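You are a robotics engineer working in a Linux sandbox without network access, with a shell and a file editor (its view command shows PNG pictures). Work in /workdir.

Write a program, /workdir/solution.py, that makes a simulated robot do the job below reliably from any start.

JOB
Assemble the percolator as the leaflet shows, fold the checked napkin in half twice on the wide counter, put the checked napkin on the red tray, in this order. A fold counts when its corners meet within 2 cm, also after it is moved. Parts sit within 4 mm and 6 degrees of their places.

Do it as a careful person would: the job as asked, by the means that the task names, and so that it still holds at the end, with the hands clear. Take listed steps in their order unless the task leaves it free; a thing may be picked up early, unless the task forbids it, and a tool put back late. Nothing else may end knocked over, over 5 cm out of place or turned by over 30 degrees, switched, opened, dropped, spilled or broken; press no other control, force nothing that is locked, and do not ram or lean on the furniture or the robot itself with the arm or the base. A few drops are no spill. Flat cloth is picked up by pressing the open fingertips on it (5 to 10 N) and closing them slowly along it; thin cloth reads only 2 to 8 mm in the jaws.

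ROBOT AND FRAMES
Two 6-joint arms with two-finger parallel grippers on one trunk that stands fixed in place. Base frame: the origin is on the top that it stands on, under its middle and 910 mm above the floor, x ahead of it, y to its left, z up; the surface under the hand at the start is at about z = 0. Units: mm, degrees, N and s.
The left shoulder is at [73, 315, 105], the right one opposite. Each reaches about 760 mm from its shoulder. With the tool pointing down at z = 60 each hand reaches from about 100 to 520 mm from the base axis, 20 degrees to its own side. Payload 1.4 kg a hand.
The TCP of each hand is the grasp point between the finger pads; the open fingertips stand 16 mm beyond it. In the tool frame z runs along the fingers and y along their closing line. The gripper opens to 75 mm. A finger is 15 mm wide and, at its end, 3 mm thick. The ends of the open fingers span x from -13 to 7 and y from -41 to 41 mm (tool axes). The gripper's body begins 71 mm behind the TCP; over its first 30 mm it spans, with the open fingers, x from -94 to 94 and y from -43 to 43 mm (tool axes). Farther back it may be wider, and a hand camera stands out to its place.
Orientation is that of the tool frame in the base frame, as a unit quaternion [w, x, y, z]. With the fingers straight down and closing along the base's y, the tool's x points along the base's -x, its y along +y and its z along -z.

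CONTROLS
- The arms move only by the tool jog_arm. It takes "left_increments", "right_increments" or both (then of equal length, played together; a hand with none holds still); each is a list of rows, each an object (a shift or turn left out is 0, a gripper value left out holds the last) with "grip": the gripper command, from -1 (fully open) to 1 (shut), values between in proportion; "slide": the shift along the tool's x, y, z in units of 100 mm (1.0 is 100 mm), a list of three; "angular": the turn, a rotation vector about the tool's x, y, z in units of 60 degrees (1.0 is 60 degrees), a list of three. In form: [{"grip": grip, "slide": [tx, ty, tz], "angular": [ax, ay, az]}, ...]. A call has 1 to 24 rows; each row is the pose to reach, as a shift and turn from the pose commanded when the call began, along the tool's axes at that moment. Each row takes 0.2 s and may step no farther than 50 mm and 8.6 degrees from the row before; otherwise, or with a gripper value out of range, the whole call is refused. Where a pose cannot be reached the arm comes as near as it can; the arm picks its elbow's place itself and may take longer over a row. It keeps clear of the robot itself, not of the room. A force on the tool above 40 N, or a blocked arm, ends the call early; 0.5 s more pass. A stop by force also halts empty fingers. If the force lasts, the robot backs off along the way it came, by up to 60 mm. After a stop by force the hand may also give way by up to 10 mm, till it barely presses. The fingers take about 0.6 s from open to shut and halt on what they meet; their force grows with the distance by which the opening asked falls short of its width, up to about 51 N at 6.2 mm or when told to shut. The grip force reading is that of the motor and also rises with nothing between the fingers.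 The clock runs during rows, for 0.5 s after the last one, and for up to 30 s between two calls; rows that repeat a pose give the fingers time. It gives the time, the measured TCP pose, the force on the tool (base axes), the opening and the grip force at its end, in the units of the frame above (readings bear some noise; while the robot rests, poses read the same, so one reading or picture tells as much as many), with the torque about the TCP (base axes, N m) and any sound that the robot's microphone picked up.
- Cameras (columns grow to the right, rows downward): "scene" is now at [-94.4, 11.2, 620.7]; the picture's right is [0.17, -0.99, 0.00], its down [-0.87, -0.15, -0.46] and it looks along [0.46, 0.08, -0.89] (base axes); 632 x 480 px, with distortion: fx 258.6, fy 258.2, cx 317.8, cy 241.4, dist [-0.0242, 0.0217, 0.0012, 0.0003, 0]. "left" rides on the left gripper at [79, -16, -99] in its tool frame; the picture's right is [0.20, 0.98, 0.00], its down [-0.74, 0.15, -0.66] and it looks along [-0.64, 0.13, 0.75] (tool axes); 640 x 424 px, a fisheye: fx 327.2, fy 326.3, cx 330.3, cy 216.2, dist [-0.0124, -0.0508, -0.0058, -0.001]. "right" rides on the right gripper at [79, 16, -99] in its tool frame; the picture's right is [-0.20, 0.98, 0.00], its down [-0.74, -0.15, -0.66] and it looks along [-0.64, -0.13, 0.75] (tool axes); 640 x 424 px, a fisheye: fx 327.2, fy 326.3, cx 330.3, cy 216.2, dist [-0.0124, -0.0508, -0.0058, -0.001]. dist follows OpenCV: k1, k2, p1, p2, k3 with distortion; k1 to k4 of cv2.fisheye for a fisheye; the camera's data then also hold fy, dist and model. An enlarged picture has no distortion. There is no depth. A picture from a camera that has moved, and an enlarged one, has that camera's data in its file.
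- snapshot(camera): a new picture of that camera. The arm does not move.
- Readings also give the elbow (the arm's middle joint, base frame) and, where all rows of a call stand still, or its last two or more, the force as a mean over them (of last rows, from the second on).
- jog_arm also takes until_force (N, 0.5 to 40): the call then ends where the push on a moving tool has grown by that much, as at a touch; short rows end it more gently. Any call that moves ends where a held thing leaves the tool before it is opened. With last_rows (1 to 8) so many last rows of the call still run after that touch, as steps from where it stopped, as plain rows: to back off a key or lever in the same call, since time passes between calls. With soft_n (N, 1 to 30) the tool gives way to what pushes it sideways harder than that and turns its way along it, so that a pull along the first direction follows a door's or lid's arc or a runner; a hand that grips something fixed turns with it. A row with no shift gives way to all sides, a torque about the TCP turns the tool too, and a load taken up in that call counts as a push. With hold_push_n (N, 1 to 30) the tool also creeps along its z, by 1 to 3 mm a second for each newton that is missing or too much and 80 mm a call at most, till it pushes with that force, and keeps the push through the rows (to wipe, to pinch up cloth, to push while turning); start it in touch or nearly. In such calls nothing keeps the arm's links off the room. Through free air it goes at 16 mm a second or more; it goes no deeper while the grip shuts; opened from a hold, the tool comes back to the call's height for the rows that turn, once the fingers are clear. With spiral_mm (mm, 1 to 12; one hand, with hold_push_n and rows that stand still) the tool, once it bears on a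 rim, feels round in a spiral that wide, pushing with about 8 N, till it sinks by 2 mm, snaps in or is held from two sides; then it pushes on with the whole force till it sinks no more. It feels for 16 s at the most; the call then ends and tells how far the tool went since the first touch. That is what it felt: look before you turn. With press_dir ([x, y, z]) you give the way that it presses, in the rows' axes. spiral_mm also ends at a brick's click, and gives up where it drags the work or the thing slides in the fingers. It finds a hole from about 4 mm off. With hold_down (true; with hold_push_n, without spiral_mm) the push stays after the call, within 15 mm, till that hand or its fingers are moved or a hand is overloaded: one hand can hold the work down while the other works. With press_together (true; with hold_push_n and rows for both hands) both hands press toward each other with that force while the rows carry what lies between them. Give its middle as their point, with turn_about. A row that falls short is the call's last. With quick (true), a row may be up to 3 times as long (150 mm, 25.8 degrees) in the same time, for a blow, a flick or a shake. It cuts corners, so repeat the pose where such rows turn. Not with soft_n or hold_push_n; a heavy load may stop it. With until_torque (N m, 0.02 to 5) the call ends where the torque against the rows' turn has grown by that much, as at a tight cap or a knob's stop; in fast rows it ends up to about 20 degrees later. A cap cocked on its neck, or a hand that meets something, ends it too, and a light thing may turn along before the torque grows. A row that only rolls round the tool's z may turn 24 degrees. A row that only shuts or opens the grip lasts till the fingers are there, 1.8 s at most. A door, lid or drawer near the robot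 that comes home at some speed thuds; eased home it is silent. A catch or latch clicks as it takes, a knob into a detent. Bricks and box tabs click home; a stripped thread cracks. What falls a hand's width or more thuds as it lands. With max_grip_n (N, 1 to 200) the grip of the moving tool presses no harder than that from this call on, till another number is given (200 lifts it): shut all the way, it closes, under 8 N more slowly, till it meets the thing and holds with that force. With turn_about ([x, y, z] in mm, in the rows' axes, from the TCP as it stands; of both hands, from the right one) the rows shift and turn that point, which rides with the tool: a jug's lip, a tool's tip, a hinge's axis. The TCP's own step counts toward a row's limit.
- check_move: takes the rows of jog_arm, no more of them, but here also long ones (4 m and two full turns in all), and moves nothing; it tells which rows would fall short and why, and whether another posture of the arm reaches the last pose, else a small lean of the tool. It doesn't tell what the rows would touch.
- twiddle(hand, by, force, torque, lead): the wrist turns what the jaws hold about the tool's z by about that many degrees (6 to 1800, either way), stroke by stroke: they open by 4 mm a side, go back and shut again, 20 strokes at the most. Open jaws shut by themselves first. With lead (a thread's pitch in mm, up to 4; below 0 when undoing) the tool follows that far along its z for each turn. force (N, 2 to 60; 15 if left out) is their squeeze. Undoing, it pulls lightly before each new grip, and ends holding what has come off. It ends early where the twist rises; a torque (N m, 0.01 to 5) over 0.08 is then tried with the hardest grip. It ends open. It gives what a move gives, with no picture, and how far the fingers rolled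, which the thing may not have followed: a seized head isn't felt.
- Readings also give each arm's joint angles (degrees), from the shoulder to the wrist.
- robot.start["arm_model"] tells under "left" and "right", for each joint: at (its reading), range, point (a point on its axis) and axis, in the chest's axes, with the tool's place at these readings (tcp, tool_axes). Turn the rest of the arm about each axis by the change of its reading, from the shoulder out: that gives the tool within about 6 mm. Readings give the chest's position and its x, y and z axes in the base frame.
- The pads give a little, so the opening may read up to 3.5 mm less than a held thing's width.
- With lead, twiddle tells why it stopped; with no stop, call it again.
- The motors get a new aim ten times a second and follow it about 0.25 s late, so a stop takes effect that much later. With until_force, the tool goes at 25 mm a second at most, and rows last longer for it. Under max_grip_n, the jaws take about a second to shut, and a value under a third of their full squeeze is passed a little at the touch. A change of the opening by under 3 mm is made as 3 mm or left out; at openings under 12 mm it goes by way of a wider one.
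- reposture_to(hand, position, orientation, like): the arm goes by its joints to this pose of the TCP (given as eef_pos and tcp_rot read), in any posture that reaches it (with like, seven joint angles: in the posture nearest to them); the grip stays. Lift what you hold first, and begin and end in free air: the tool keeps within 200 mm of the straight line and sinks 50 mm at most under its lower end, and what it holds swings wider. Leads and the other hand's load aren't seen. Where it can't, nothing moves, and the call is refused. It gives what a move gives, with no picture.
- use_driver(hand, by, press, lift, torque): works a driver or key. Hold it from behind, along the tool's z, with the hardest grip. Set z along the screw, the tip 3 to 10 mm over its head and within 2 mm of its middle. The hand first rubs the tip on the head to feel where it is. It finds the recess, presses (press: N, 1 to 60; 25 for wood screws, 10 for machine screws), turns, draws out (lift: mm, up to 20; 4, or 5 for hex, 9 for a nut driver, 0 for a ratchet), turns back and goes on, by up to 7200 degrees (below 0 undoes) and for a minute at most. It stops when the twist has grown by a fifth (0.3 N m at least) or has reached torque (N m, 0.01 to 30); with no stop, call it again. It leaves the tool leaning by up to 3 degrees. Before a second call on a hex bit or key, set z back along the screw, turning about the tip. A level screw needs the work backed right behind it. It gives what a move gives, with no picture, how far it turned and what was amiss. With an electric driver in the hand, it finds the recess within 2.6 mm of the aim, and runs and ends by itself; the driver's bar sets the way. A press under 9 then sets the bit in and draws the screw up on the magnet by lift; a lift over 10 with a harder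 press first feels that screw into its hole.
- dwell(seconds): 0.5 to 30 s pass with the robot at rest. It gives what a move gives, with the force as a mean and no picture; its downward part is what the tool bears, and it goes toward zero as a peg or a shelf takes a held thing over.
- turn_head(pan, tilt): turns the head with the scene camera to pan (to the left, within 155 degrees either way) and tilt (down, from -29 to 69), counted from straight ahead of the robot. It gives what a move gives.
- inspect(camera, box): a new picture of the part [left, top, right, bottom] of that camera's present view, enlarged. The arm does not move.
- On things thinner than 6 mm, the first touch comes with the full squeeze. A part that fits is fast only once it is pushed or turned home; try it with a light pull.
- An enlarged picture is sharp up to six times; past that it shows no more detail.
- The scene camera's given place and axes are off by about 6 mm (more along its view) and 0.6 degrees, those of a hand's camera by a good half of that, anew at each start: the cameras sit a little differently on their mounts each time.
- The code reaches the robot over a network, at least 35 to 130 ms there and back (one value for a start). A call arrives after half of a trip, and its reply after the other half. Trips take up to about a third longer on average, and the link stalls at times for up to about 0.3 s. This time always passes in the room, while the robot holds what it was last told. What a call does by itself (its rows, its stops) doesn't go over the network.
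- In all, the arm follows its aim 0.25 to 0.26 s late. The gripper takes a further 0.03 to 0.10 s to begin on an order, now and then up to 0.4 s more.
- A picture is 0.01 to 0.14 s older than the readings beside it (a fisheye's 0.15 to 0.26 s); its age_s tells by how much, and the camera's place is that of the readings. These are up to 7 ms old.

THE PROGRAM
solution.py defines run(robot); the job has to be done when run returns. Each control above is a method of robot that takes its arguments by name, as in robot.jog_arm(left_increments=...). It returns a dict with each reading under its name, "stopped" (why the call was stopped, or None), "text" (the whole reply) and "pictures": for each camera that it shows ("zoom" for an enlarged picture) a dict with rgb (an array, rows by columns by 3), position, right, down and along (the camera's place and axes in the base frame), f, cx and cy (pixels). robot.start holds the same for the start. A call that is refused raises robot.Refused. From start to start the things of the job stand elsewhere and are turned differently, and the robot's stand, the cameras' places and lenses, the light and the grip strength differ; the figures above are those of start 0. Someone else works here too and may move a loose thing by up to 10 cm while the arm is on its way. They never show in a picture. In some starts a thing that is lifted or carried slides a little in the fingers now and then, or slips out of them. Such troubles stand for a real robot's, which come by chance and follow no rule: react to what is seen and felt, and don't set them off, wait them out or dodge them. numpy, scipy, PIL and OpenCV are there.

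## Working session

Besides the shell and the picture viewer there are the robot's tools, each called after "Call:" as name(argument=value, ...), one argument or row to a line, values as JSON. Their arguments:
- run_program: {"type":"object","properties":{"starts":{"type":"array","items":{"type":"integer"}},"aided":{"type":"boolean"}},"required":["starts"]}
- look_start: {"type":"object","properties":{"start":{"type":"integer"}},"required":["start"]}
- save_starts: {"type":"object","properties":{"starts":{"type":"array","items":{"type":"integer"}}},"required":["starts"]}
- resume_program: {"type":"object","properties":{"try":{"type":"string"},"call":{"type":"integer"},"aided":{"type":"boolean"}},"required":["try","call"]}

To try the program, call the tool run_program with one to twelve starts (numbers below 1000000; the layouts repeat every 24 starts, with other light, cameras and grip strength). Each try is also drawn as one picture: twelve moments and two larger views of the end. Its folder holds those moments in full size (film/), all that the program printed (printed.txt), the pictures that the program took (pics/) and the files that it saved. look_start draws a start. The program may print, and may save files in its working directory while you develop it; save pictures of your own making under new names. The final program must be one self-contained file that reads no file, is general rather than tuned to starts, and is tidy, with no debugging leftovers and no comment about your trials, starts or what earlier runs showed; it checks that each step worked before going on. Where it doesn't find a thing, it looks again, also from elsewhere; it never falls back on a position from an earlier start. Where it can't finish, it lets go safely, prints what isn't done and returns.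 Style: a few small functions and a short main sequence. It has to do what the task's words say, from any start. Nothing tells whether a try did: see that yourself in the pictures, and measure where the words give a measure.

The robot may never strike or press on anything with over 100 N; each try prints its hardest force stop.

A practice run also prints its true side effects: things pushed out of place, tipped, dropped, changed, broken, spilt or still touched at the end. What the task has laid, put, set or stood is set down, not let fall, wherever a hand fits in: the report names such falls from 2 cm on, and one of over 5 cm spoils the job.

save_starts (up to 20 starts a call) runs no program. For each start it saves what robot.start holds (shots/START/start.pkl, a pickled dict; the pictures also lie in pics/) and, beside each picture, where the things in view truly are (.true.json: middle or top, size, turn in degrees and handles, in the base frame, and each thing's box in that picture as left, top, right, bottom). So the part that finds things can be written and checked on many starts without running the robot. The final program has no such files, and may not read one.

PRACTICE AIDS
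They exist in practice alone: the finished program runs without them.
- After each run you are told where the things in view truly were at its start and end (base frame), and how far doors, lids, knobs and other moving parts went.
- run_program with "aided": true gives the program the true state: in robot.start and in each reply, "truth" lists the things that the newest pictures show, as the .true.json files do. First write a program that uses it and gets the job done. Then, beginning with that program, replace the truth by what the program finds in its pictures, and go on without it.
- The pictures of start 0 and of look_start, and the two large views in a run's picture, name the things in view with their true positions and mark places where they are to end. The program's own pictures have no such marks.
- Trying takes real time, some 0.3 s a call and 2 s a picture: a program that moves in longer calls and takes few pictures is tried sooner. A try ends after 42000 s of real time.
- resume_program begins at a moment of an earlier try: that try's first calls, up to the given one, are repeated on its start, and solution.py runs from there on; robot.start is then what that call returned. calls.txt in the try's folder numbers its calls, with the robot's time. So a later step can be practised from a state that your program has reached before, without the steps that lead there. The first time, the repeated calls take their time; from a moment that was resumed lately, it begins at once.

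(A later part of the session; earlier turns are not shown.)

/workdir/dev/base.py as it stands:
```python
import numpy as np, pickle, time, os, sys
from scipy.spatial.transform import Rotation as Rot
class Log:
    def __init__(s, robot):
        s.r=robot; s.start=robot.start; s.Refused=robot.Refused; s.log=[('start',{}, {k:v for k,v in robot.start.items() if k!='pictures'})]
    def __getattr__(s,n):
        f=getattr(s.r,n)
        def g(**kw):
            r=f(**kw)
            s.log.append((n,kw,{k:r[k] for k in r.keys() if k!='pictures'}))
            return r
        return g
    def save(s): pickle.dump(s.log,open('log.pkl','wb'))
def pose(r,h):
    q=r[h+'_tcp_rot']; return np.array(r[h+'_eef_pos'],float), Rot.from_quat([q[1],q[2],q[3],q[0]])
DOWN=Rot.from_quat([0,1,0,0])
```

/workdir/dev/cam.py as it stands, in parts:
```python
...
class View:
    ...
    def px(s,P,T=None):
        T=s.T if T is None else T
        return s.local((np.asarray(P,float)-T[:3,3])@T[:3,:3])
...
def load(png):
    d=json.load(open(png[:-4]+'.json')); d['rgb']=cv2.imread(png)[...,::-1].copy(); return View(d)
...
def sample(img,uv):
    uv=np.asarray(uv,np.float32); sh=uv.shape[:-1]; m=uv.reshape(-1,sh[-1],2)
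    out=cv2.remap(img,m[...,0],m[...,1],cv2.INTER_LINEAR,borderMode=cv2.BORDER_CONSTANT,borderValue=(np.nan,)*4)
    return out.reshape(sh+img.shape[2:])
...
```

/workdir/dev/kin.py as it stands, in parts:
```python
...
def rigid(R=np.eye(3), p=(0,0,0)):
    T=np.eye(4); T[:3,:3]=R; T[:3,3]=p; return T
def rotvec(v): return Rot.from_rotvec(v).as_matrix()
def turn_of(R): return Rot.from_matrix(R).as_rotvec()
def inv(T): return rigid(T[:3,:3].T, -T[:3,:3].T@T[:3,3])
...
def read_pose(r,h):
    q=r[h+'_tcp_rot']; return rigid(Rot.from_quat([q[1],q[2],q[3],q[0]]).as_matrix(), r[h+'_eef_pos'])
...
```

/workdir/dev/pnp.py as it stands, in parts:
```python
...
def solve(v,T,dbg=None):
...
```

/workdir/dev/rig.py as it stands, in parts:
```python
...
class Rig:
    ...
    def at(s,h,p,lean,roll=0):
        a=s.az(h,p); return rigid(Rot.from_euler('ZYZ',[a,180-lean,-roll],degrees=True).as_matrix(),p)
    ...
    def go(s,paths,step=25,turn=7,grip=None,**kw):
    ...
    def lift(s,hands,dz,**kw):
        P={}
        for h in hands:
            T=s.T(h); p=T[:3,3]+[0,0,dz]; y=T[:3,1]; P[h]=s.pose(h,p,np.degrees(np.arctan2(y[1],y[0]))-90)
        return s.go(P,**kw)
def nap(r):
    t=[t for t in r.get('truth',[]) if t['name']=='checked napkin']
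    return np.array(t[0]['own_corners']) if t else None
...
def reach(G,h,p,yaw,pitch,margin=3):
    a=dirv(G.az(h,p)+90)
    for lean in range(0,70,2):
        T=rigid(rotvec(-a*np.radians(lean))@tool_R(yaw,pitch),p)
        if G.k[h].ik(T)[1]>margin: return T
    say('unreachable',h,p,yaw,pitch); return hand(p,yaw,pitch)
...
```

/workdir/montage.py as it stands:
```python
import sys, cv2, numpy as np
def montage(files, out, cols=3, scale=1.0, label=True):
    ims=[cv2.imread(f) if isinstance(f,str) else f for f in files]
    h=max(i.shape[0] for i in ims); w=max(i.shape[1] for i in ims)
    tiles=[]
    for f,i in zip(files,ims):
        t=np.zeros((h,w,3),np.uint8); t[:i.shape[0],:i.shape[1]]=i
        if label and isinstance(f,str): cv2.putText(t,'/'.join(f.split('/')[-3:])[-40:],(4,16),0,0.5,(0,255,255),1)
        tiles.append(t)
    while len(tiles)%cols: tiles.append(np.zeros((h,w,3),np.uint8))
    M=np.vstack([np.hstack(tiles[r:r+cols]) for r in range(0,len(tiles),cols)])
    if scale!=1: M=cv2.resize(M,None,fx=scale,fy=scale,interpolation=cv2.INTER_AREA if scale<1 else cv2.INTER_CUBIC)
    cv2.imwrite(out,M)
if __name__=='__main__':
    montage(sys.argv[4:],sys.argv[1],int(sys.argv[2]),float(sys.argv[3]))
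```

View /workdir/pics/m.png

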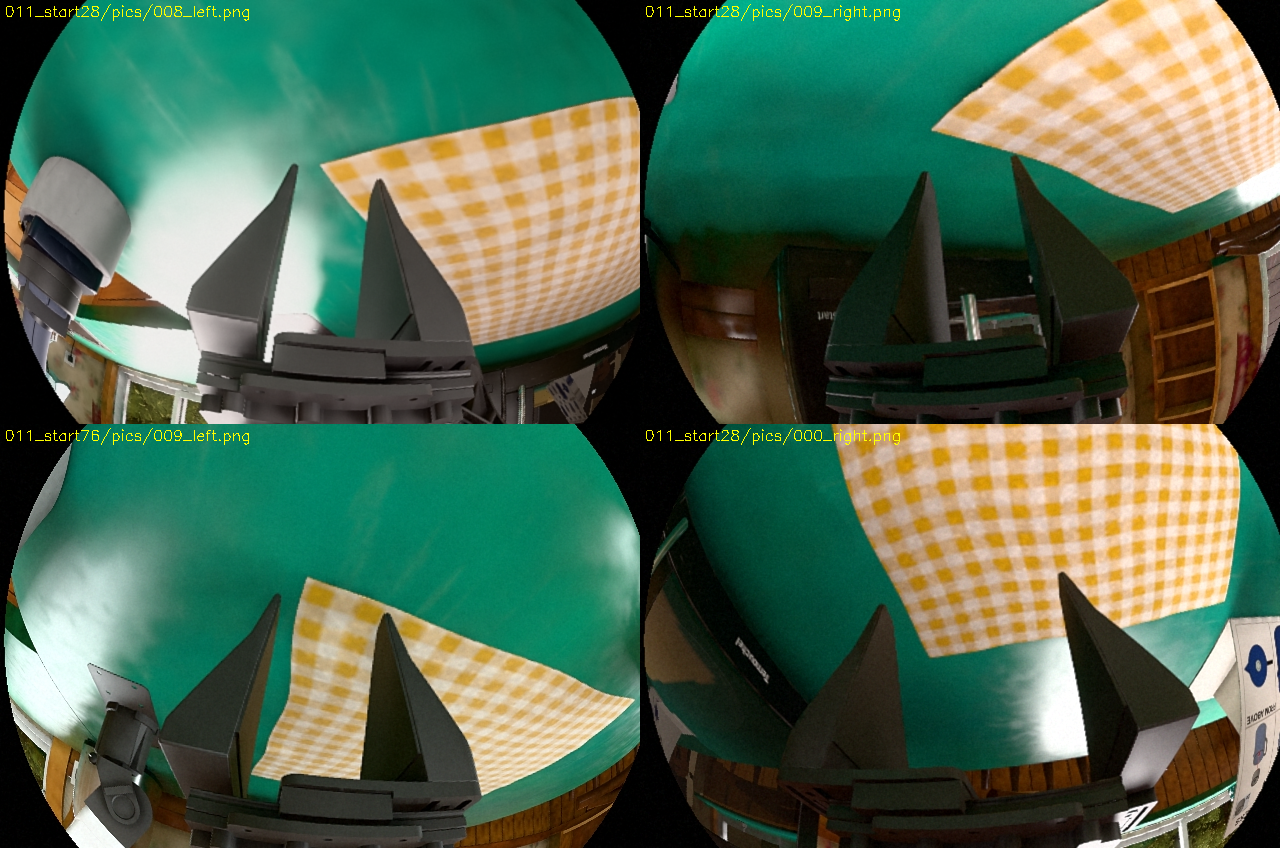

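```bash
cd /workdir
cat > solution.py <<'E'
import sys; sys.path.insert(0,'/workdir/dev')
from base import Log
from rig import *
H=('left','right')
def run(robot):
    robot=Log(robot); G=Rig(robot); C=nap(robot.start); c=C.mean(0)
    sv=View(robot.start['pictures']['scene'])
    G.lift(['left'],80); G.go({'left':G.at('left',[330,300,380],70),'right':G.at('right',[330,-300,380],70)})
    robot.snapshot(camera='scene')
    uv=sv.px(C); lo=uv.min(0)-15; hi=uv.max(0)+15
    robot.inspect(camera='scene',box=[int(lo[0]),int(lo[1]),int(hi[0]),int(hi[1])])
    for h in H: robot.snapshot(camera=h)
    P={'left':[((300,-60,260),-60,30),((330,-80,170),-60,15),((330,-80,60),-80,5),((330,-80,30),-90,0),((250,-70,30),-45,0),((230,-100,30),0,0),((220,-160,40),-20,10),((400,-80,40),-50,20),((300,-120,180),-90,20),((260,-60,120),-10,10)],
       'right':[((360,-260,260),10,30),((360,-280,170),20,10),((360,-320,60),70,0),((360,-320,30),90,0),((260,-280,30),45,0),((260,-250,30),0,0),((460,-200,30),0,10),((460,-200,40),60,10),((330,-280,180),80,10),((330,-150,60),-40,0)]}
    for h in H:
        if h=='left': G.go({h:G.at(h,[300,60,330],50)})
        for p,yaw,pitch in P[h]:
            G.go({h:reach(G,h,np.array(p,float),yaw,pitch)},grip=75); robot.dwell(seconds=0.5); robot.snapshot(camera=h)
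        if h=='left': G.go({h:G.at(h,[280,0,330],50)}); G.go({h:G.at(h,[330,300,380],70)})
    robot.save()
E
```

```text
(no output)
```

Call:
run_program(
  starts=[4,28,52,76],
  aided=true,
)

```text
start 4: the program ran to its end; ended at 77 s after 69 calls; force stops 0; side effects: none; picture: runs/012_start4/film.png
truly, at the start (base frame, mm): percolator middle [410.0, 139.0, 58.0], turned -155.0 degrees; pump stem middle [406.0, 322.0, 56.0], turned -88.0 degrees; coil spring middle [348.0, 385.0, 12.0], turned -88.0 degrees; coffee strainer middle [408.0, 449.0, 22.0], turned -88.0 degrees; spreader disc middle [276.0, 445.0, 10.0], turned -88.0 degrees; percolator lid middle [288.0, 321.0, 24.0], turned -88.0 degrees; checked napkin middle [375.0, -202.0, 0.0], its own corners [[186.0, -38.0, 1.0], [214.0, -380.0, 1.0], [555.0, -359.0, 1.0], [527.0, -17.0, 1.0]], 100% lying open; wide counter top [400.0, 20.0, 0.0], turned -90.0 degrees; red tray top [344.0, 381.0, 4.0], turned -88.0 degrees; red tray middle [344.0, 381.0, 6.0], turned -88.0 degrees; microwave door middle [481.0, -543.0, 144.0], turned to 0.0 degrees (shut 0.0, open 100.0); orange t-shirt middle [195.0, 744.0, 2.0], its own corners (two of the hem, then the upper outer ends) [[362.0, 975.0, 2.0], [29.0, 975.0, 2.0], [-57.0, 629.0, 3.0], [447.0, 629.0, 3.0]], the middle of its top edge [195.0, 541.0, 2.0], 100% lying open; microwave time dial middle [236.0, -518.0, 149.0], turned to 0.0 degrees (shut 0.0, open 330.0); microwave stop button middle [258.0, -527.0, 47.0], slid to -0.0 (shut 0.0, open 2.0); microwave start button middle [214.0, -527.0, 47.0], slid to -0.0 (shut 0.0, open 2.0); microwave turntable middle [472.0, -713.0, 49.0], turned to 0.0 degrees (shut 0.0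, open 90.0)
truly, at the end (base frame, mm): percolator middle [410.0, 139.0, 58.0], turned -155.0 degrees; pump stem middle [406.0, 322.0, 56.0], turned -88.0 degrees; coil spring middle [348.0, 385.0, 12.0], turned -88.0 degrees; coffee strainer middle [408.0, 449.0, 22.0], turned -88.0 degrees; spreader disc middle [276.0, 445.0, 10.0], turned -88.0 degrees; percolator lid middle [288.0, 321.0, 24.0], turned -88.0 degrees; checked napkin middle [375.0, -202.0, 0.0], its own corners [[186.0, -38.0, 1.0], [214.0, -380.0, 1.0], [555.0, -359.0, 1.0], [527.0, -17.0, 1.0]], 100% lying open; wide counter top [400.0, 20.0, 0.0], turned -90.0 degrees; red tray top [344.0, 381.0, 4.0], turned -88.0 degrees; red tray middle [344.0, 381.0, 6.0], turned -88.0 degrees; microwave stop button middle [258.0, -527.0, 47.0], slid to -0.0 (shut 0.0, open 2.0); microwave time dial middle [236.0, -518.0, 149.0], turned to 0.0 degrees (shut 0.0, open 330.0); microwave start button middle [214.0, -527.0, 47.0], slid to -0.0 (shut 0.0, open 2.0); microwave door middle [481.0, -543.0, 144.0], turned to 0.0 degrees (shut 0.0, open 100.0)
truly, parts that move: microwave door turns from 0 (shut) to 100 (open) degrees: 0 at the start, 0 to 0 on the way, 0 at the end; microwave time dial turns from 0 (shut) to 330 (open) degrees: 0 at the start, 0 to 0 on the way, 0 at the end; microwave stop button slides from 0 (shut) to 2 (open) mm: -0 at the start, -0 to -0 on the way, -0 at the end; microwave start button slides from 0 (shut) to 2 (open) mm: -0 at the start, -0 to -0 on the way, -0 at the end; microwave turntable turns from 0 (shut) to 90 (open) degrees: 0 at the start, 0 to 0 on the way, 0 at the end

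start 28: the program ran to its end; ended at 76 s after 69 calls; force stops 0; side effects: none; picture: runs/012_start28/film.png
truly, at the start (base frame, mm): percolator middle [410.0, 139.0, 58.0], turned -155.0 degrees; pump stem middle [406.0, 322.0, 56.0], turned -88.0 degrees; coil spring middle [348.0, 385.0, 12.0], turned -88.0 degrees; coffee strainer middle [408.0, 449.0, 22.0], turned -88.0 degrees; spreader disc middle [276.0, 445.0, 10.0], turned -88.0 degrees; percolator lid middle [288.0, 321.0, 24.0], turned -88.0 degrees; checked napkin middle [375.0, -202.0, 0.0], its own corners [[186.0, -38.0, 1.0], [214.0, -380.0, 1.0], [555.0, -359.0, 1.0], [527.0, -17.0, 1.0]], 100% lying open; wide counter top [400.0, 20.0, 0.0], turned -90.0 degrees; red tray top [344.0, 381.0, 4.0], turned -88.0 degrees; red tray middle [344.0, 381.0, 6.0], turned -88.0 degrees; microwave door middle [481.0, -543.0, 144.0], turned to 0.0 degrees (shut 0.0, open 100.0); orange t-shirt middle [195.0, 744.0, 2.0], its own corners (two of the hem, then the upper outer ends) [[362.0, 975.0, 2.0], [29.0, 975.0, 2.0], [-57.0, 629.0, 3.0], [447.0, 629.0, 3.0]], the middle of its top edge [195.0, 541.0, 2.0], 100% lying open; microwave time dial middle [236.0, -518.0, 149.0], turned to 0.0 degrees (shut 0.0, open 330.0); microwave stop button middle [258.0, -527.0, 47.0], slid to -0.0 (shut 0.0, open 2.0); microwave start button middle [214.0, -527.0, 47.0], slid to -0.0 (shut 0.0, open 2.0); microwave turntable middle [472.0, -713.0, 49.0], turned to 0.0 degrees (shut 0.0, open 90.0)
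truly, at the end (base frame, mm): percolator middle [410.0, 139.0, 58.0], turned -155.0 degrees; pump stem middle [406.0, 322.0, 56.0], turned -88.0 degrees; coil spring middle [348.0, 385.0, 12.0], turned -88.0 degrees; coffee strainer middle [408.0, 449.0, 22.0], turned -88.0 degrees; spreader disc middle [276.0, 445.0, 10.0], turned -88.0 degrees; percolator lid middle [288.0, 321.0, 24.0], turned -88.0 degrees; checked napkin middle [374.0, -201.0, 0.0], its own corners [[185.0, -38.0, 1.0], [214.0, -381.0, 1.0], [555.0, -357.0, 1.0], [525.0, -15.0, 1.0]], 100% lying open; wide counter top [400.0, 20.0, 0.0], turned -90.0 degrees; red tray top [344.0, 381.0, 4.0], turned -88.0 degrees; red tray middle [344.0, 381.0, 6.0], turned -88.0 degrees; microwave stop button middle [258.0, -527.0, 47.0], slid to -0.0 (shut 0.0, open 2.0); microwave time dial middle [236.0, -518.0, 149.0], turned to 0.0 degrees (shut 0.0, open 330.0); microwave start button middle [214.0, -527.0, 47.0], slid to -0.0 (shut 0.0, open 2.0); microwave door middle [481.0, -543.0, 144.0], turned to 0.0 degrees (shut 0.0, open 100.0)
truly, parts that move: microwave door turns from 0 (shut) to 100 (open) degrees: 0 at the start, 0 to 0 on the way, 0 at the end; microwave time dial turns from 0 (shut) to 330 (open) degrees: 0 at the start, 0 to 0 on the way, 0 at the end; microwave stop button slides from 0 (shut) to 2 (open) mm: -0 at the start, -0 to -0 on the way, -0 at the end; microwave start button slides from 0 (shut) to 2 (open) mm: -0 at the start, -0 to -0 on the way, -0 at the end; microwave turntable turns from 0 (shut) to 90 (open) degrees: 0 at the start, 0 to 0 on the way, 0 at the end

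start 52: the program ran to its end; ended at 77 s after 69 calls; force stops 0; side effects: none; picture: runs/012_start52/film.png
truly, at the start (base frame, mm): percolator middle [410.0, 139.0, 58.0], turned -155.0 degrees; pump stem middle [406.0, 322.0, 56.0], turned -88.0 degrees; coil spring middle [348.0, 385.0, 12.0], turned -88.0 degrees; coffee strainer middle [408.0, 449.0, 22.0], turned -88.0 degrees; spreader disc middle [276.0, 445.0, 10.0], turned -88.0 degrees; percolator lid middle [288.0, 321.0, 24.0], turned -88.0 degrees; checked napkin middle [375.0, -202.0, 0.0], its own corners [[186.0, -38.0, 1.0], [214.0, -380.0, 1.0], [555.0, -359.0, 1.0], [527.0, -17.0, 1.0]], 100% lying open; wide counter top [400.0, 20.0, 0.0], turned -90.0 degrees; red tray top [344.0, 381.0, 4.0], turned -88.0 degrees; red tray middle [344.0, 381.0, 6.0], turned -88.0 degrees; microwave door middle [481.0, -543.0, 144.0], turned to 0.0 degrees (shut 0.0, open 100.0); orange t-shirt middle [195.0, 744.0, 2.0], its own corners (two of the hem, then the upper outer ends) [[362.0, 975.0, 2.0], [29.0, 975.0, 2.0], [-57.0, 629.0, 3.0], [447.0, 629.0, 3.0]], the middle of its top edge [195.0, 541.0, 2.0], 100% lying open; microwave time dial middle [236.0, -518.0, 149.0], turned to 0.0 degrees (shut 0.0, open 330.0); microwave stop button middle [258.0, -527.0, 47.0], slid to -0.0 (shut 0.0, open 2.0); microwave start button middle [214.0, -527.0, 47.0], slid to -0.0 (shut 0.0, open 2.0); microwave turntable middle [472.0, -713.0, 49.0], turned to 0.0 degrees (shut 0.0, open 90.0)
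truly, at the end (base frame, mm): percolator middle [410.0, 139.0, 58.0], turned -155.0 degrees; pump stem middle [406.0, 322.0, 56.0], turned -88.0 degrees; coil spring middle [348.0, 385.0, 12.0], turned -88.0 degrees; coffee strainer middle [408.0, 449.0, 22.0], turned -88.0 degrees; spreader disc middle [276.0, 445.0, 10.0], turned -88.0 degrees; percolator lid middle [288.0, 321.0, 24.0], turned -88.0 degrees; checked napkin middle [374.0, -200.0, 0.0], its own corners [[184.0, -38.0, 1.0], [214.0, -380.0, 1.0], [555.0, -356.0, 1.0], [523.0, -14.0, 1.0]], 100% lying open; wide counter top [400.0, 20.0, 0.0], turned -90.0 degrees; red tray top [344.0, 381.0, 4.0], turned -88.0 degrees; red tray middle [344.0, 381.0, 6.0], turned -88.0 degrees; microwave stop button middle [258.0, -527.0, 47.0], slid to -0.0 (shut 0.0, open 2.0); microwave time dial middle [236.0, -518.0, 149.0], turned to 0.0 degrees (shut 0.0, open 330.0); microwave start button middle [214.0, -527.0, 47.0], slid to -0.0 (shut 0.0, open 2.0); microwave door middle [481.0, -543.0, 144.0], turned to 0.0 degrees (shut 0.0, open 100.0)
truly, parts that move: microwave door turns from 0 (shut) to 100 (open) degrees: 0 at the start, 0 to 0 on the way, 0 at the end; microwave time dial turns from 0 (shut) to 330 (open) degrees: 0 at the start, 0 to 0 on the way, 0 at the end; microwave stop button slides from 0 (shut) to 2 (open) mm: -0 at the start, -0 to -0 on the way, -0 at the end; microwave start button slides from 0 (shut) to 2 (open) mm: -0 at the start, -0 to -0 on the way, -0 at the end; microwave turntable turns from 0 (shut) to 90 (open) degrees: 0 at the start, 0 to 0 on the way, 0 at the end

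start 76: the program ran to its end; ended at 75 s after 69 calls; force stops 0; side effects: none; picture: runs/012_start76/film.png
truly, at the start (base frame, mm): percolator middle [410.0, 139.0, 58.0], turned -155.0 degrees; pump stem middle [406.0, 322.0, 56.0], turned -88.0 degrees; coil spring middle [348.0, 385.0, 12.0], turned -88.0 degrees; coffee strainer middle [408.0, 449.0, 22.0], turned -88.0 degrees; spreader disc middle [276.0, 445.0, 10.0], turned -88.0 degrees; percolator lid middle [288.0, 321.0, 24.0], turned -88.0 degrees; checked napkin middle [375.0, -202.0, 0.0], its own corners [[186.0, -38.0, 1.0], [214.0, -380.0, 1.0], [555.0, -359.0, 1.0], [527.0, -17.0, 1.0]], 100% lying open; wide counter top [400.0, 20.0, 0.0], turned -90.0 degrees; red tray top [344.0, 381.0, 4.0], turned -88.0 degrees; red tray middle [344.0, 381.0, 6.0], turned -88.0 degrees; microwave door middle [481.0, -543.0, 144.0], turned to 0.0 degrees (shut 0.0, open 100.0); orange t-shirt middle [195.0, 744.0, 2.0], its own corners (two of the hem, then the upper outer ends) [[362.0, 975.0, 2.0], [29.0, 975.0, 2.0], [-57.0, 629.0, 3.0], [447.0, 629.0, 3.0]], the middle of its top edge [195.0, 541.0, 2.0], 100% lying open; microwave time dial middle [236.0, -518.0, 149.0], turned to 0.0 degrees (shut 0.0, open 330.0); microwave stop button middle [258.0, -527.0, 47.0], slid to -0.0 (shut 0.0, open 2.0); microwave start button middle [214.0, -527.0, 47.0], slid to -0.0 (shut 0.0, open 2.0); microwave turntable middle [472.0, -713.0, 49.0], turned to 0.0 degrees (shut 0.0, open 90.0)
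truly, at the end (base frame, mm): percolator middle [410.0, 139.0, 58.0], turned -155.0 degrees; pump stem middle [406.0, 322.0, 56.0], turned -88.0 degrees; coil spring middle [348.0, 385.0, 12.0], turned -88.0 degrees; coffee strainer middle [408.0, 449.0, 22.0], turned -88.0 degrees; spreader disc middle [276.0, 445.0, 10.0], turned -88.0 degrees; percolator lid middle [288.0, 321.0, 24.0], turned -88.0 degrees; checked napkin middle [374.0, -200.0, 0.0], its own corners [[184.0, -38.0, 1.0], [214.0, -381.0, 1.0], [555.0, -355.0, 1.0], [522.0, -13.0, 1.0]], 100% lying open; wide counter top [400.0, 20.0, 0.0], turned -90.0 degrees; red tray top [344.0, 381.0, 4.0], turned -88.0 degrees; red tray middle [344.0, 381.0, 6.0], turned -88.0 degrees; microwave stop button middle [258.0, -527.0, 47.0], slid to -0.0 (shut 0.0, open 2.0); microwave time dial middle [236.0, -518.0, 149.0], turned to 0.0 degrees (shut 0.0, open 330.0); microwave start button middle [214.0, -527.0, 47.0], slid to -0.0 (shut 0.0, open 2.0); microwave door middle [481.0, -543.0, 144.0], turned to 0.0 degrees (shut 0.0, open 100.0)
truly, parts that move: microwave door turns from 0 (shut) to 100 (open) degrees: 0 at the start, 0 to 0 on the way, 0 at the end; microwave time dial turns from 0 (shut) to 330 (open) degrees: 0 at the start, 0 to 0 on the way, 0 at the end; microwave stop button slides from 0 (shut) to 2 (open) mm: -0 at the start, -0 to -0 on the way, -0 at the end; microwave start button slides from 0 (shut) to 2 (open) mm: -0 at the start, -0 to -0 on the way, -0 at the end; microwave turntable turns from 0 (shut) to 90 (open) degrees: 0 at the start, 0 to 0 on the way, 0 at the end
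```

```bash
cd /workdir; cat runs/012_*/out.txt; python3 montage.py pics/m.png 6 0.5 $(ls runs/012_start28/pics/*.png | tail -n +4)
```

```text
cat: 'runs/012_*/out.txt': No such file or directory
```

View /workdir/pics/m.png

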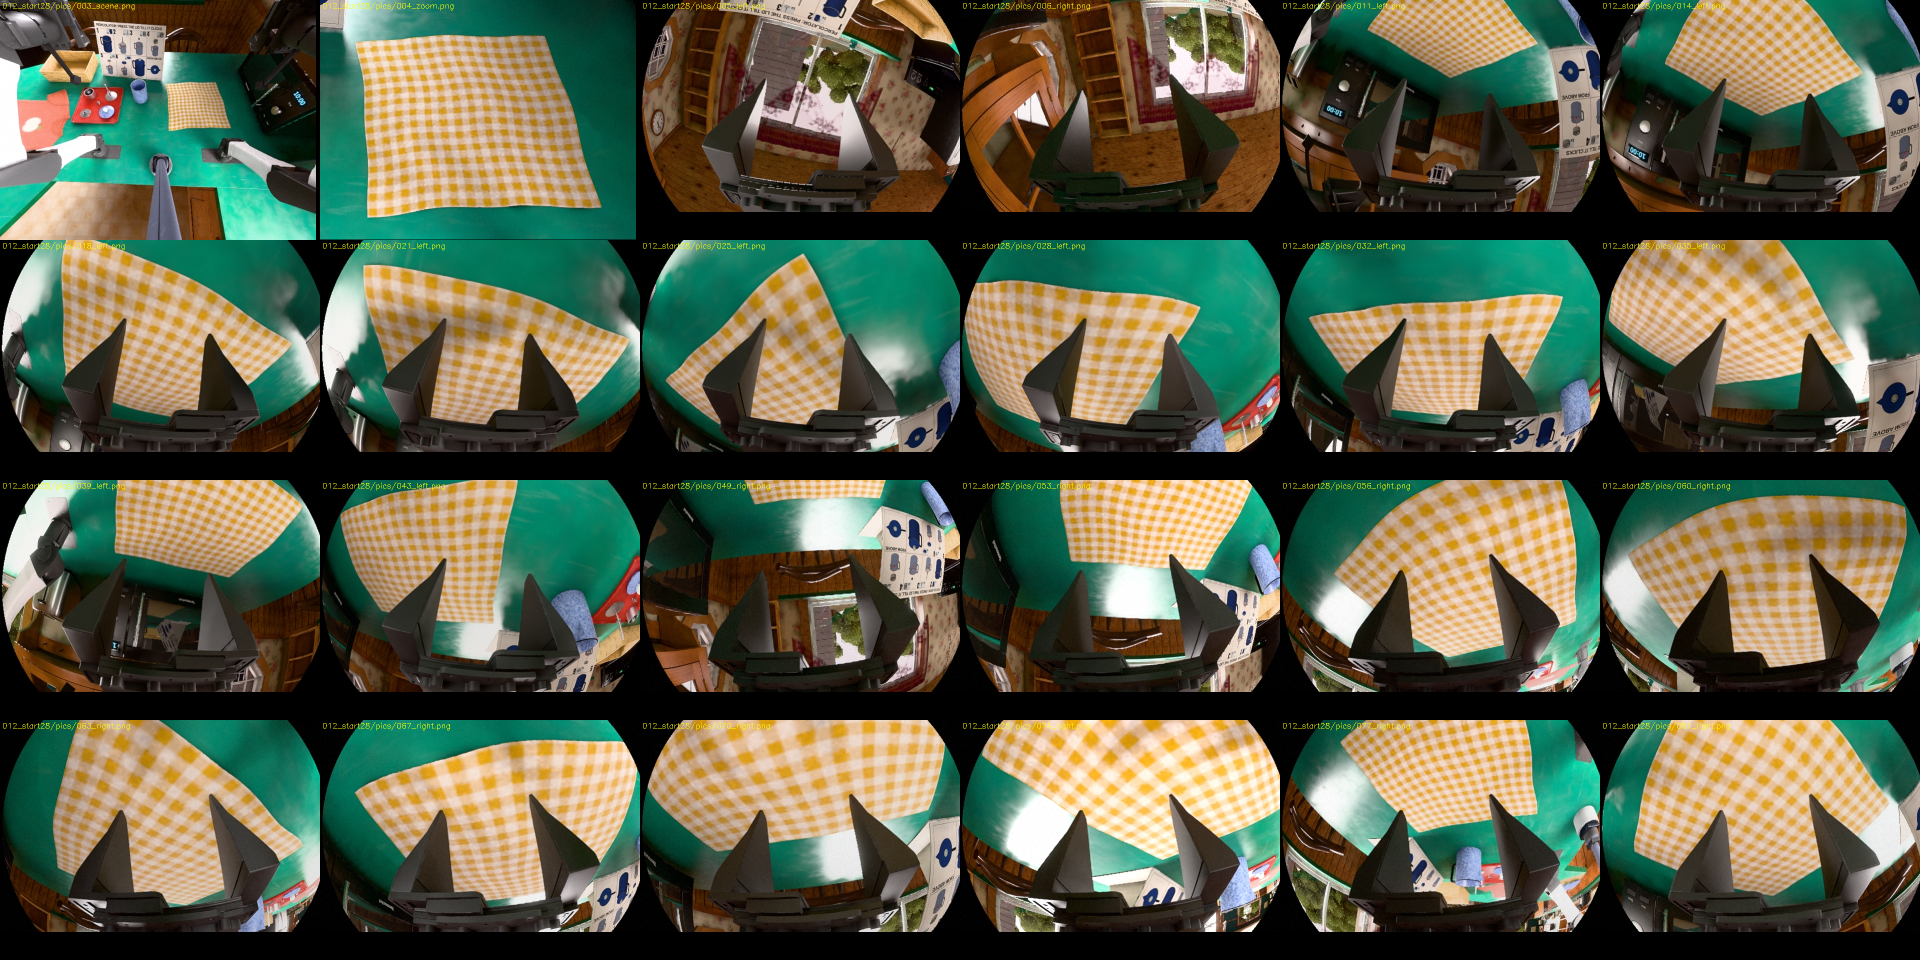

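```bash
cd /workdir; cat > dev/reg.py <<'E'
from cam import *
RES=2.0
def grid(lo,hi,z=1.0):
    x,y=np.meshgrid(np.arange(lo[0],hi[0],RES),np.arange(lo[1],hi[1],RES),indexing='ij')
    return np.dstack([x,y,0*x+z])
def blur(a,s): return cv2.GaussianBlur(a.astype(np.float32),(0,0),s/RES)
def disk(r): n=2*int(round(r/RES))+1; return cv2.getStructuringElement(cv2.MORPH_ELLIPSE,(n,n))
def layers(v,P,T=None):
    """cloth mask, counter mask, check contrast on the grid P"""
    T=v.T if T is None else T
    im=np.nan_to_num(sample(v.rgb.astype(np.float32),v.px(P,T))); r,g,b=im.transpose(2,0,1)+4
    d=P-T[:3,3]; ok=(-d[...,2]>0.25*np.linalg.norm(d,axis=-1))&(d@T[:3,2]>0.45*np.linalg.norm(d,axis=-1))
    green=(r<0.7*g)&(b<1.1*g)&ok
    yel=(g-b)/(g+b); dots=(yel>0.2)&(r>0.9*g)&(r<1.7*g)&(g>50)&ok
    near=cv2.dilate(dots.astype(np.uint8),disk(12))>0
    level=blur(g*dots,20)/(blur(dots,20)+1e-6)
    cloth=near&~green&(g>0.7*level)&ok
    m=blur(cloth,12)+1e-6; c=(yel-blur(yel*cloth,12)/m)*cloth; c/=np.sqrt(blur(c*c,12)/m+1e-3)
    return cloth,green,c
def register(v,T,P,ref,cov,scales=(14,8,4,2)):
    T0=T; x=np.zeros(6); info=np.linalg.inv(cov)
    for s in scales:
        for it in range(5):
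            cloth,green,c=layers(v,P,T); ok=(cloth|green)&(ref[0]|ref[1])
            d=P-T[:3,3]; w=(np.sum(d*d,-1)/200**2+0.5)**-1*ok
            pairs=[(cloth,ref[0],ok,3.)]+([(c,ref[2],cloth&ref[0],1.)] if s<=4 else [])
            H=np.zeros((6,6)); gsum=np.zeros(6)
            for a,b,m,gain in pairs:
                n=blur(m,s)+1e-3; A=blur(a*m,s)/n*gain; B=blur(b*m,s)/n*gain
                gx,gy=np.gradient((A+B)/2,RES); e=(A-B)[m]
                G=np.dstack([gx,gy,-(gx*d[...,0]+gy*d[...,1])/d[...,2]])[m]
                Jm=np.c_[G,np.cross(d[m],G)]; W=w[m]*(RES/s)**2*0.5/(1+(e/0.7)**2)
                H+=(Jm.T*W)@Jm; gsum+=(Jm.T*W)@e
            x=x+np.linalg.solve(H+info,gsum-info@x)
            T=rigid(rotvec(x[3:])@T0[:3,:3],T0[:3,3]+x[:3])
    m=cloth&ref[0]
    return T,H,(np.corrcoef(c[m],ref[2][m])[0,1] if m.sum()>50 else 0),m.sum()
E
cat > dev/t1.py <<'E'
import sys,glob,pickle,time; from reg import *
np.set_printoptions(precision=1,suppress=True,linewidth=200)
out={}
for s in (4,28,52,76):
    d=f'/workdir/runs/012_start{s}'; log=pickle.load(open(d+'/log.pkl','rb'))
    snaps=[(kw['camera'],r) for n,kw,r in log if n=='snapshot'][3:]
    files=sorted(glob.glob(d+'/pics/*.png'))[7:]
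    z=load(glob.glob(d+'/pics/*zoom.png')[0]); P=grid((140,-430),(600,30)); ref=layers(z,P)
    for (h,r),f in zip(snaps,files):
        v=load(f); t=time.time(); T,H,cc,n=register(v,v.T,P,ref,np.diag([8,8,8,.05,.05,.05])**2)
        Tt=read_pose(r,h); E=T@inv(v.T)@Tt
        out[s,f]=(h,r,v.T,T,H,cc,n)
        if s in(28,76): print(s,h,Tt[:3,3].round(),'dp',E[:3,3]-Tt[:3,3],'dr',np.degrees(turn_of(E[:3,:3]@Tt[:3,:3].T)),'cc %.2f n %d t %.1f'%(cc,n,time.time()-t))
    out[s,'start']=log[0][2]
pickle.dump(out,open('/workdir/dev/reg.pkl','wb'))
E
cd dev; python3 t1.py
```

```text
Traceback (most recent call last):
  File "/workdir/dev/t1.py", line 11, in <module>
    Tt=read_pose(r,h); E=T@inv(v.T)@Tt
  File "/workdir/dev/kin.py", line 11, in read_pose
    q=r[h+'_tcp_rot']; return rigid(Rot.from_quat([q[1],q[2],q[3],q[0]]).as_matrix(), r[h+'_eef_pos'])
      ~^^^^^^^^^^^^^^
KeyError: 'left_tcp_rot'
```

```bash
cd /workdir/dev; python3 - <<'E'
s=open('t1.py').read()
s=s.replace("snaps=[(kw['camera'],r) for n,kw,r in log if n=='snapshot'][3:]","snaps=[(kw['camera'],log[i-1][2]) for i,(n,kw,r) in enumerate(log) if n=='snapshot'][3:]")
open('t1.py','w').write(s)
E
python3 t1.py
```

```text
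28 left [301. -59. 264.] dp [-19.9   4.1  -2.9] dr [-2.   4.3  4.9] cc 0.98 n 22929 t 0.5
28 left [325. -79. 170.] dp [-21.8   3.7  -1.4] dr [-1.8  3.6  5.4] cc 0.99 n 25186 t 0.5
28 left [335. -79.  62.] dp [-19.4   7.2  -0.1] dr [-1.   2.3  6.6] cc 0.98 n 18982 t 0.4
28 left [331. -81.  29.] dp [-19.3   8.2  -0.1] dr [-1.   2.1  6.7] cc 0.98 n 14368 t 0.4
28 left [252. -69.  24.] dp [-16.6   1.4   2.2] dr [-0.5  1.4  6.7] cc 0.98 n 10190 t 0.4
28 left [ 228. -100.   30.] dp [-11.4  -2.3   3. ] dr [-0.4  1.5  6.7] cc 0.97 n 19161 t 0.4
28 left [ 220. -160.   47.] dp [-14.9   1.1   0. ] dr [-1.2  2.2  6.3] cc 0.97 n 15957 t 0.5
28 left [396. -79.  40.] dp [ 4.9  0.6 -0.2] dr [-1.7  5.6  0.1] cc 0.34 n 19298 t 0.5
28 left [ 308. -122.  183.] dp [-17.6   9.   -2.6] dr [-0.6  4.4  5.1] cc 0.99 n 23714 t 0.5
28 left [255. -61. 118.] dp [-16.6  -4.    1.4] dr [-1.5  1.9  6. ] cc 0.99 n 23753 t 0.5
28 right [ 359. -261.  260.] dp [-4.4  4.3 13.9] dr [ 0.  -6.   2.5] cc 0.98 n 5755 t 0.4
28 right [ 362. -276.  173.] dp [-5.   5.3  2.7] dr [ 0.9 -6.9  3. ] cc 0.99 n 18593 t 0.4
28 right [ 359. -317.   60.] dp [-6.2 10.6  1.9] dr [ 1.4 -6.4  3.1] cc 0.98 n 19003 t 0.4
28 right [ 359. -322.   27.] dp [-7.7 11.9  3.7] dr [ 1.4 -6.3  3.1] cc 0.97 n 15679 t 0.4
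28 right [ 263. -281.   29.] dp [-3.   9.8  1. ] dr [ 2.4 -6.5  3. ] cc 0.97 n 14342 t 0.4
28 right [ 257. -250.   30.] dp [-3.2  5.4 -0.6] dr [ 2.  -6.9  3.1] cc 0.97 n 16587 t 0.4
28 right [ 457. -200.   31.] dp [-7.8  4.1  5.4] dr [ 1.6 -6.4  2.8] cc 0.99 n 12562 t 0.4
28 right [ 464. -202.   39.] dp [-7.9 10.8  5. ] dr [ 1.9 -6.5  2.6] cc 0.98 n 12465 t 0.4
28 right [ 331. -281.  177.] dp [-7.1 11.5  3.7] dr [ 1.3 -6.8  3.1] cc 0.99 n 23101 t 0.4
28 right [ 329. -150.   65.] dp [-8.8  3.8  1.9] dr [ 2.7 -6.4  2.7] cc 0.99 n 20887 t 0.5
76 left [300. -61. 262.] dp [-12.4   7.1  -5.1] dr [-2.5  4.3  4.3] cc 0.98 n 23542 t 0.4
76 left [325. -81. 168.] dp [-13.7   6.8  -4.1] dr [-2.2  3.8  4.8] cc 0.98 n 25691 t 0.4
76 left [334. -77.  62.] dp [-10.4  11.4  -2.9] dr [-1.2  2.8  6.2] cc 0.97 n 20433 t 0.5
76 left [329. -81.  31.] dp [-9.8 12.6 -3.2] dr [-1.   2.6  6.3] cc 0.97 n 16712 t 0.4
76 left [252. -69.  23.] dp [-8.9  6.2 -0.6] dr [-1.   1.6  6.1] cc 0.97 n 11243 t 0.4
76 left [ 229. -100.   30.] dp [-5.5  0.9 -0.8] dr [-1.3  1.2  5.9] cc 0.97 n 19522 t 0.4
76 left [ 218. -161.   46.] dp [-8.1  4.7 -3.6] dr [-1.9  2.1  5.6] cc 0.96 n 17756 t 0.5
76 left [401. -80.  40.] dp [-9.8  5.3 -2.4] dr [-2.5  3.4  4.3] cc 0.96 n 20211 t 0.3
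76 left [ 303. -118.  181.] dp [-7.4 11.1 -4.5] dr [-0.6  4.5  4.1] cc 0.98 n 24450 t 0.4
76 left [256. -62. 116.] dp [-9.8 -0.3 -1.6] dr [-2.2  1.6  5.2] cc 0.98 n 24255 t 0.4
76 right [ 359. -261.  260.] dp [ 3.1  5.8 14.5] dr [-0.3 -5.8  1.7] cc 0.98 n 6300 t 0.4
76 right [ 360. -279.  173.] dp [1.6 7.5 3.2] dr [ 0.4 -6.7  2.1] cc 0.99 n 19372 t 0.4
76 right [ 362. -319.   59.] dp [-0.8  9.8  1.6] dr [ 0.5 -6.4  2.2] cc 0.97 n 21480 t 0.4
76 right [ 360. -321.   28.] dp [-2.1  9.4  2.7] dr [ 0.7 -6.5  2. ] cc 0.97 n 17272 t 0.4
76 right [ 262. -281.   30.] dp [ 1.7 11.8 -0.4] dr [ 1.6 -6.4  2. ] cc 0.96 n 18219 t 0.4
76 right [ 256. -250.   30.] dp [ 3.   8.7 -1.9] dr [ 1.7 -6.6  2.2] cc 0.97 n 18721 t 0.4
76 right [ 460. -201.   30.] dp [2.  5.4 3.8] dr [ 1.4 -6.1  1.8] cc 0.99 n 12599 t 0.4
76 right [ 462. -201.   36.] dp [-0.5 10.5  4.2] dr [ 1.2 -6.3  1.9] cc 0.99 n 13267 t 0.4
76 right [ 330. -281.  180.] dp [-1.6 11.   5.1] dr [ 0.4 -6.8  2.1] cc 0.98 n 23872 t 0.4
76 right [ 331. -151.   64.] dp [1.2 7.3 1.7] dr [ 2.8 -6.3  2. ] cc 0.98 n 21393 t 0.4
```

```bash
cd /workdir/dev; cat > t2.py <<'E'
import pickle; from reg import *
np.set_printoptions(precision=1,suppress=True,linewidth=200)
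out=pickle.load(open('reg.pkl','rb'))
for s in (4,28,52,76):
  for h in ('left','right'):
    k=Kin(out[s,'start'],h); D=[v for key,v in out.items() if key[0]==s and key[1]!='start' and v[0]==h and v[5]>0.9 and v[6]>8000]
    def model(x,d):
        r=d[1]; q=np.radians(r[h+'_joint angles'])[J]; Tt=read_pose(r,h); F,Jm,Pj=k.fk(q,True)
        dq=x[:6].copy()
        rad=np.linalg.norm(Pj[:,:2]-k.base,axis=1); rt=np.linalg.norm(F[:2,3]-k.base)
        dq[1]+=x[12]*((rad[3]+rad[2])/400-1); dq[2]+=x[13]*((rad[3]-rad[2])/250-1); dq[3]+=x[14]*(rt-rad[3])/200
        return k.fk(q+dq)@inv(F)@Tt@rigid(rotvec(x[9:12]),x[6:9])@inv(Tt)@d[2]
    def err(x,d): M=model(x,d); return np.r_[M[:3,3]-d[3][:3,3],np.degrees(turn_of(M[:3,:3]@d[3][:3,:3].T))]
    sig=np.r_[[.05]*6,[2]*3,[.005]*3,[.01]*3]
    for use in (range(len(D)),[1],[1,3]):
        f=least_squares(lambda x:np.r_[np.concatenate([err(x*sig,D[i])/[1,1,1,.3,.3,.3] for i in use]),x],np.zeros(15)); x=f.x*sig
        E=np.array([err(x,d) for d in D]); print(s,h,len(use),'rms',np.sqrt((E**2).mean(0)),'max',np.abs(E).max(0),'|',np.degrees(x[:6]),x[6:9],np.degrees(x[9:]))
E
python3 t2.py
```

```text
4 left 10 rms [1.2 1.6 1.3 0.2 0.2 0.2] max [2.4 2.9 2.5 0.3 0.3 0.4] | [-2.  -2.3  2.1  0.3 -1.6  4.8] [ 1.2 -2.5  0.2] [ 0.1 -0.2 -0.   1.   0.3  0.8]
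4 left 1 rms [2.2 2.4 3.2 0.2 0.2 0.3] max [5.3 4.1 5.3 0.4 0.3 0.5] | [-1.4 -1.5  1.5  0.8 -1.6  5. ] [ 0.8 -0.2  0.2] [ 0.  -0.1 -0.  -0.  -0.   0. ]
4 left 2 rms [1.3 1.6 2.  0.2 0.3 0.2] max [2.5 3.8 3.5 0.3 0.6 0.3] | [-2.  -2.   1.9  0.2 -2.   4.7] [ 2.2 -2.5  0.3] [-0.3 -0.  -0.   0.6  0.1  0.3]
4 right 9 rms [1.3 2.5 1.5 0.1 0.4 0.1] max [2.1 4.4 2.3 0.3 0.8 0.3] | [ 1.9 -3.8  4.1 -6.9 -0.2 -1.2] [-1.2  5.4 -0.9] [ 0.3 -0.  -0.1  1.5  0.4 -0.1]
4 right 1 rms [4.2 3.2 4.2 0.2 0.3 0.1] max [9.1 5.5 7.3 0.5 0.6 0.3] | [ 2.7 -4.8  4.9 -6.7 -0.2 -0.5] [0.3 1.2 0.9] [ 0.2 -0.  -0.   0.  -0.   0. ]
4 right 2 rms [1.4 3.4 3.3 0.3 0.4 0.2] max [2.7 7.5 6.5 0.5 0.6 0.3] | [ 2.1 -3.6  3.1 -5.9 -0.5 -0.8] [-0.8  5.9  0.7] [ 0.4 -0.  -0.1  0.4  0.1  0.1]
28 left 9 rms [1.4 1.3 1.  0.2 0.1 0.2] max [2.3 2.9 1.9 0.3 0.3 0.3] | [-0.2 -2.7  3.3 -0.4 -2.   6.4] [ 5.4 -4.4  2.2] [-0.1 -0.4  0.   0.6 -0.4  0.7]
28 left 1 rms [3.5 4.2 2.5 0.3 0.2 0.3] max [7.6 7.2 3.9 0.5 0.3 0.5] | [ 0.7 -3.4  5.6 -1.4 -1.6  6.9] [ 3.  -0.3  0.9] [ 0.  -0.3 -0.1 -0.1 -0.  -0. ]
28 left 2 rms [2.6 3.2 1.7 0.2 0.2 0.2] max [5.5 5.7 3.8 0.4 0.4 0.3] | [ 0.2 -3.7  5.8 -1.8 -2.1  6.8] [ 3.9 -1.8  1. ] [-0.2 -0.3 -0.   0.4  0.   0.3]
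28 right 9 rms [2.8 2.6 3.1 0.2 0.7 0.2] max [5.2 5.3 5.4 0.5 1.5 0.4] | [ 1.4 -6.7  8.2 -7.6 -0.3 -1.5] [-2.9  0.8 -4.9] [-0.1 -0.6 -0.   2.7  0.8 -0.2]
28 right 1 rms [2.4 4.2 6.5 0.3 0.6 0.2] max [ 3.6  9.4 11.6  0.5  1.2  0.4] | [ 1.7 -6.9  6.9 -6.1 -1.  -1.2] [0.6 1.5 0.9] [ 0.2 -0.1 -0.   0.  -0.   0. ]
28 right 2 rms [4.2 5.  6.2 0.3 0.9 0.2] max [ 7.7 10.1 11.8  0.6  1.8  0.4] | [ 1.1 -5.9  5.4 -5.3 -1.3 -1.7] [-0.4  4.2 -0.2] [ 0.5 -0.1 -0.1  1.   0.2  0. ]
52 left 9 rms [1.5 1.4 1.3 0.2 0.1 0.3] max [2.8 2.6 2.7 0.4 0.2 0.5] | [-1.1  0.7 -0.5  0.1 -1.8  5.3] [-1.  -1.9  4.3] [ 0.2  0.  -0.  -0.4 -0.6  0.1]
52 left 1 rms [4.3 1.4 2.  0.2 0.1 0.3] max [7.6 2.9 4.  0.4 0.2 0.5] | [-0.6  0.4  0.8 -1.1 -1.8  5.8] [ 0.5 -0.2  0.2] [ 0.  -0.1 -0.1  0.  -0.  -0. ]
52 left 2 rms [3.7 1.6 1.3 0.2 0.2 0.4] max [7.  2.8 2.8 0.3 0.3 0.7] | [-0.7  1.4 -0.8 -0.3 -1.7  5.9] [ 1.5  0.7 -0. ] [ 0.1 -0.  -0.1 -0.3 -0.1 -0.1]
52 right 9 rms [2.  1.5 1.7 0.2 0.4 0.1] max [3.9 3.  2.4 0.4 0.7 0.2] | [-0.  -3.8  5.1 -7.5  0.1 -2.9] [-2.9 -1.9  0.6] [-0.1 -0.4  0.   1.6  0.5  0.3]
52 right 1 rms [2.4 4.3 2.9 0.3 0.5 0.2] max [3.9 7.8 4.8 0.6 0.9 0.3] | [ 0.  -3.   4.  -7.3 -0.4 -2.8] [0.6 0.9 0.9] [ 0.1 -0.1 -0.   0.  -0.   0. ]
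52 right 2 rms [3.6 3.5 2.6 0.3 0.5 0.1] max [6.7 6.  4.7 0.6 1.  0.2] | [-0.3 -2.8  3.6 -7.  -0.5 -3.1] [-0.6  1.   0.6] [ 0.2 -0.1 -0.   0.5  0.1  0.1]
76 left 10 rms [1.8 1.2 0.9 0.2 0.2 0.3] max [2.7 3.2 1.7 0.4 0.3 0.6] | [-0.9 -2.2  2.5 -0.2 -1.9  5.1] [ 5.8 -2.4  4.5] [ 0.7 -0.5 -0.   0.7 -0.3  0.6]
76 left 1 rms [3.7 3.1 2.  0.4 0.5 0.3] max [6.5 5.2 4.7 0.7 1.1 0.5] | [-0.6 -3.3  6.1 -2.2 -2.5  5.3] [ 3.2 -0.2  1. ] [ 0.  -0.3 -0.1 -0.1 -0.  -0. ]
76 left 2 rms [2.9 2.2 1.4 0.4 0.6 0.4] max [5.5 3.5 3.2 0.8 1.2 0.8] | [-0.9 -3.1  5.5 -2.  -2.6  5.3] [ 4.7 -0.9  1. ] [-0.  -0.3 -0.   0.4  0.   0.1]
76 right 9 rms [1.5 2.7 2.4 0.3 0.6 0.1] max [2.6 5.5 3.6 0.5 1.1 0.2] | [ 1.1 -5.4  6.4 -7.4  0.  -0.9] [-2.9  3.  -3.1] [-0.1 -0.1 -0.1  2.3  0.3 -0.2]
76 right 1 rms [2.6 4.  5.2 0.4 0.4 0.2] max [4.7 9.2 9.2 0.6 0.7 0.3] | [ 1.8 -5.6  5.8 -6.3 -0.1 -0.3] [0.4 1.4 0.9] [ 0.2 -0.1 -0.   0.  -0.   0. ]
76 right 2 rms [2.2 5.6 4.4 0.4 0.6 0.1] max [ 4.1 12.3  8.9  0.7  1.2  0.2] | [ 1.4 -4.5  4.1 -5.5 -0.4 -0.5] [-0.1  5.3  0.1] [ 0.4 -0.  -0.1  0.7  0.1  0. ]
```

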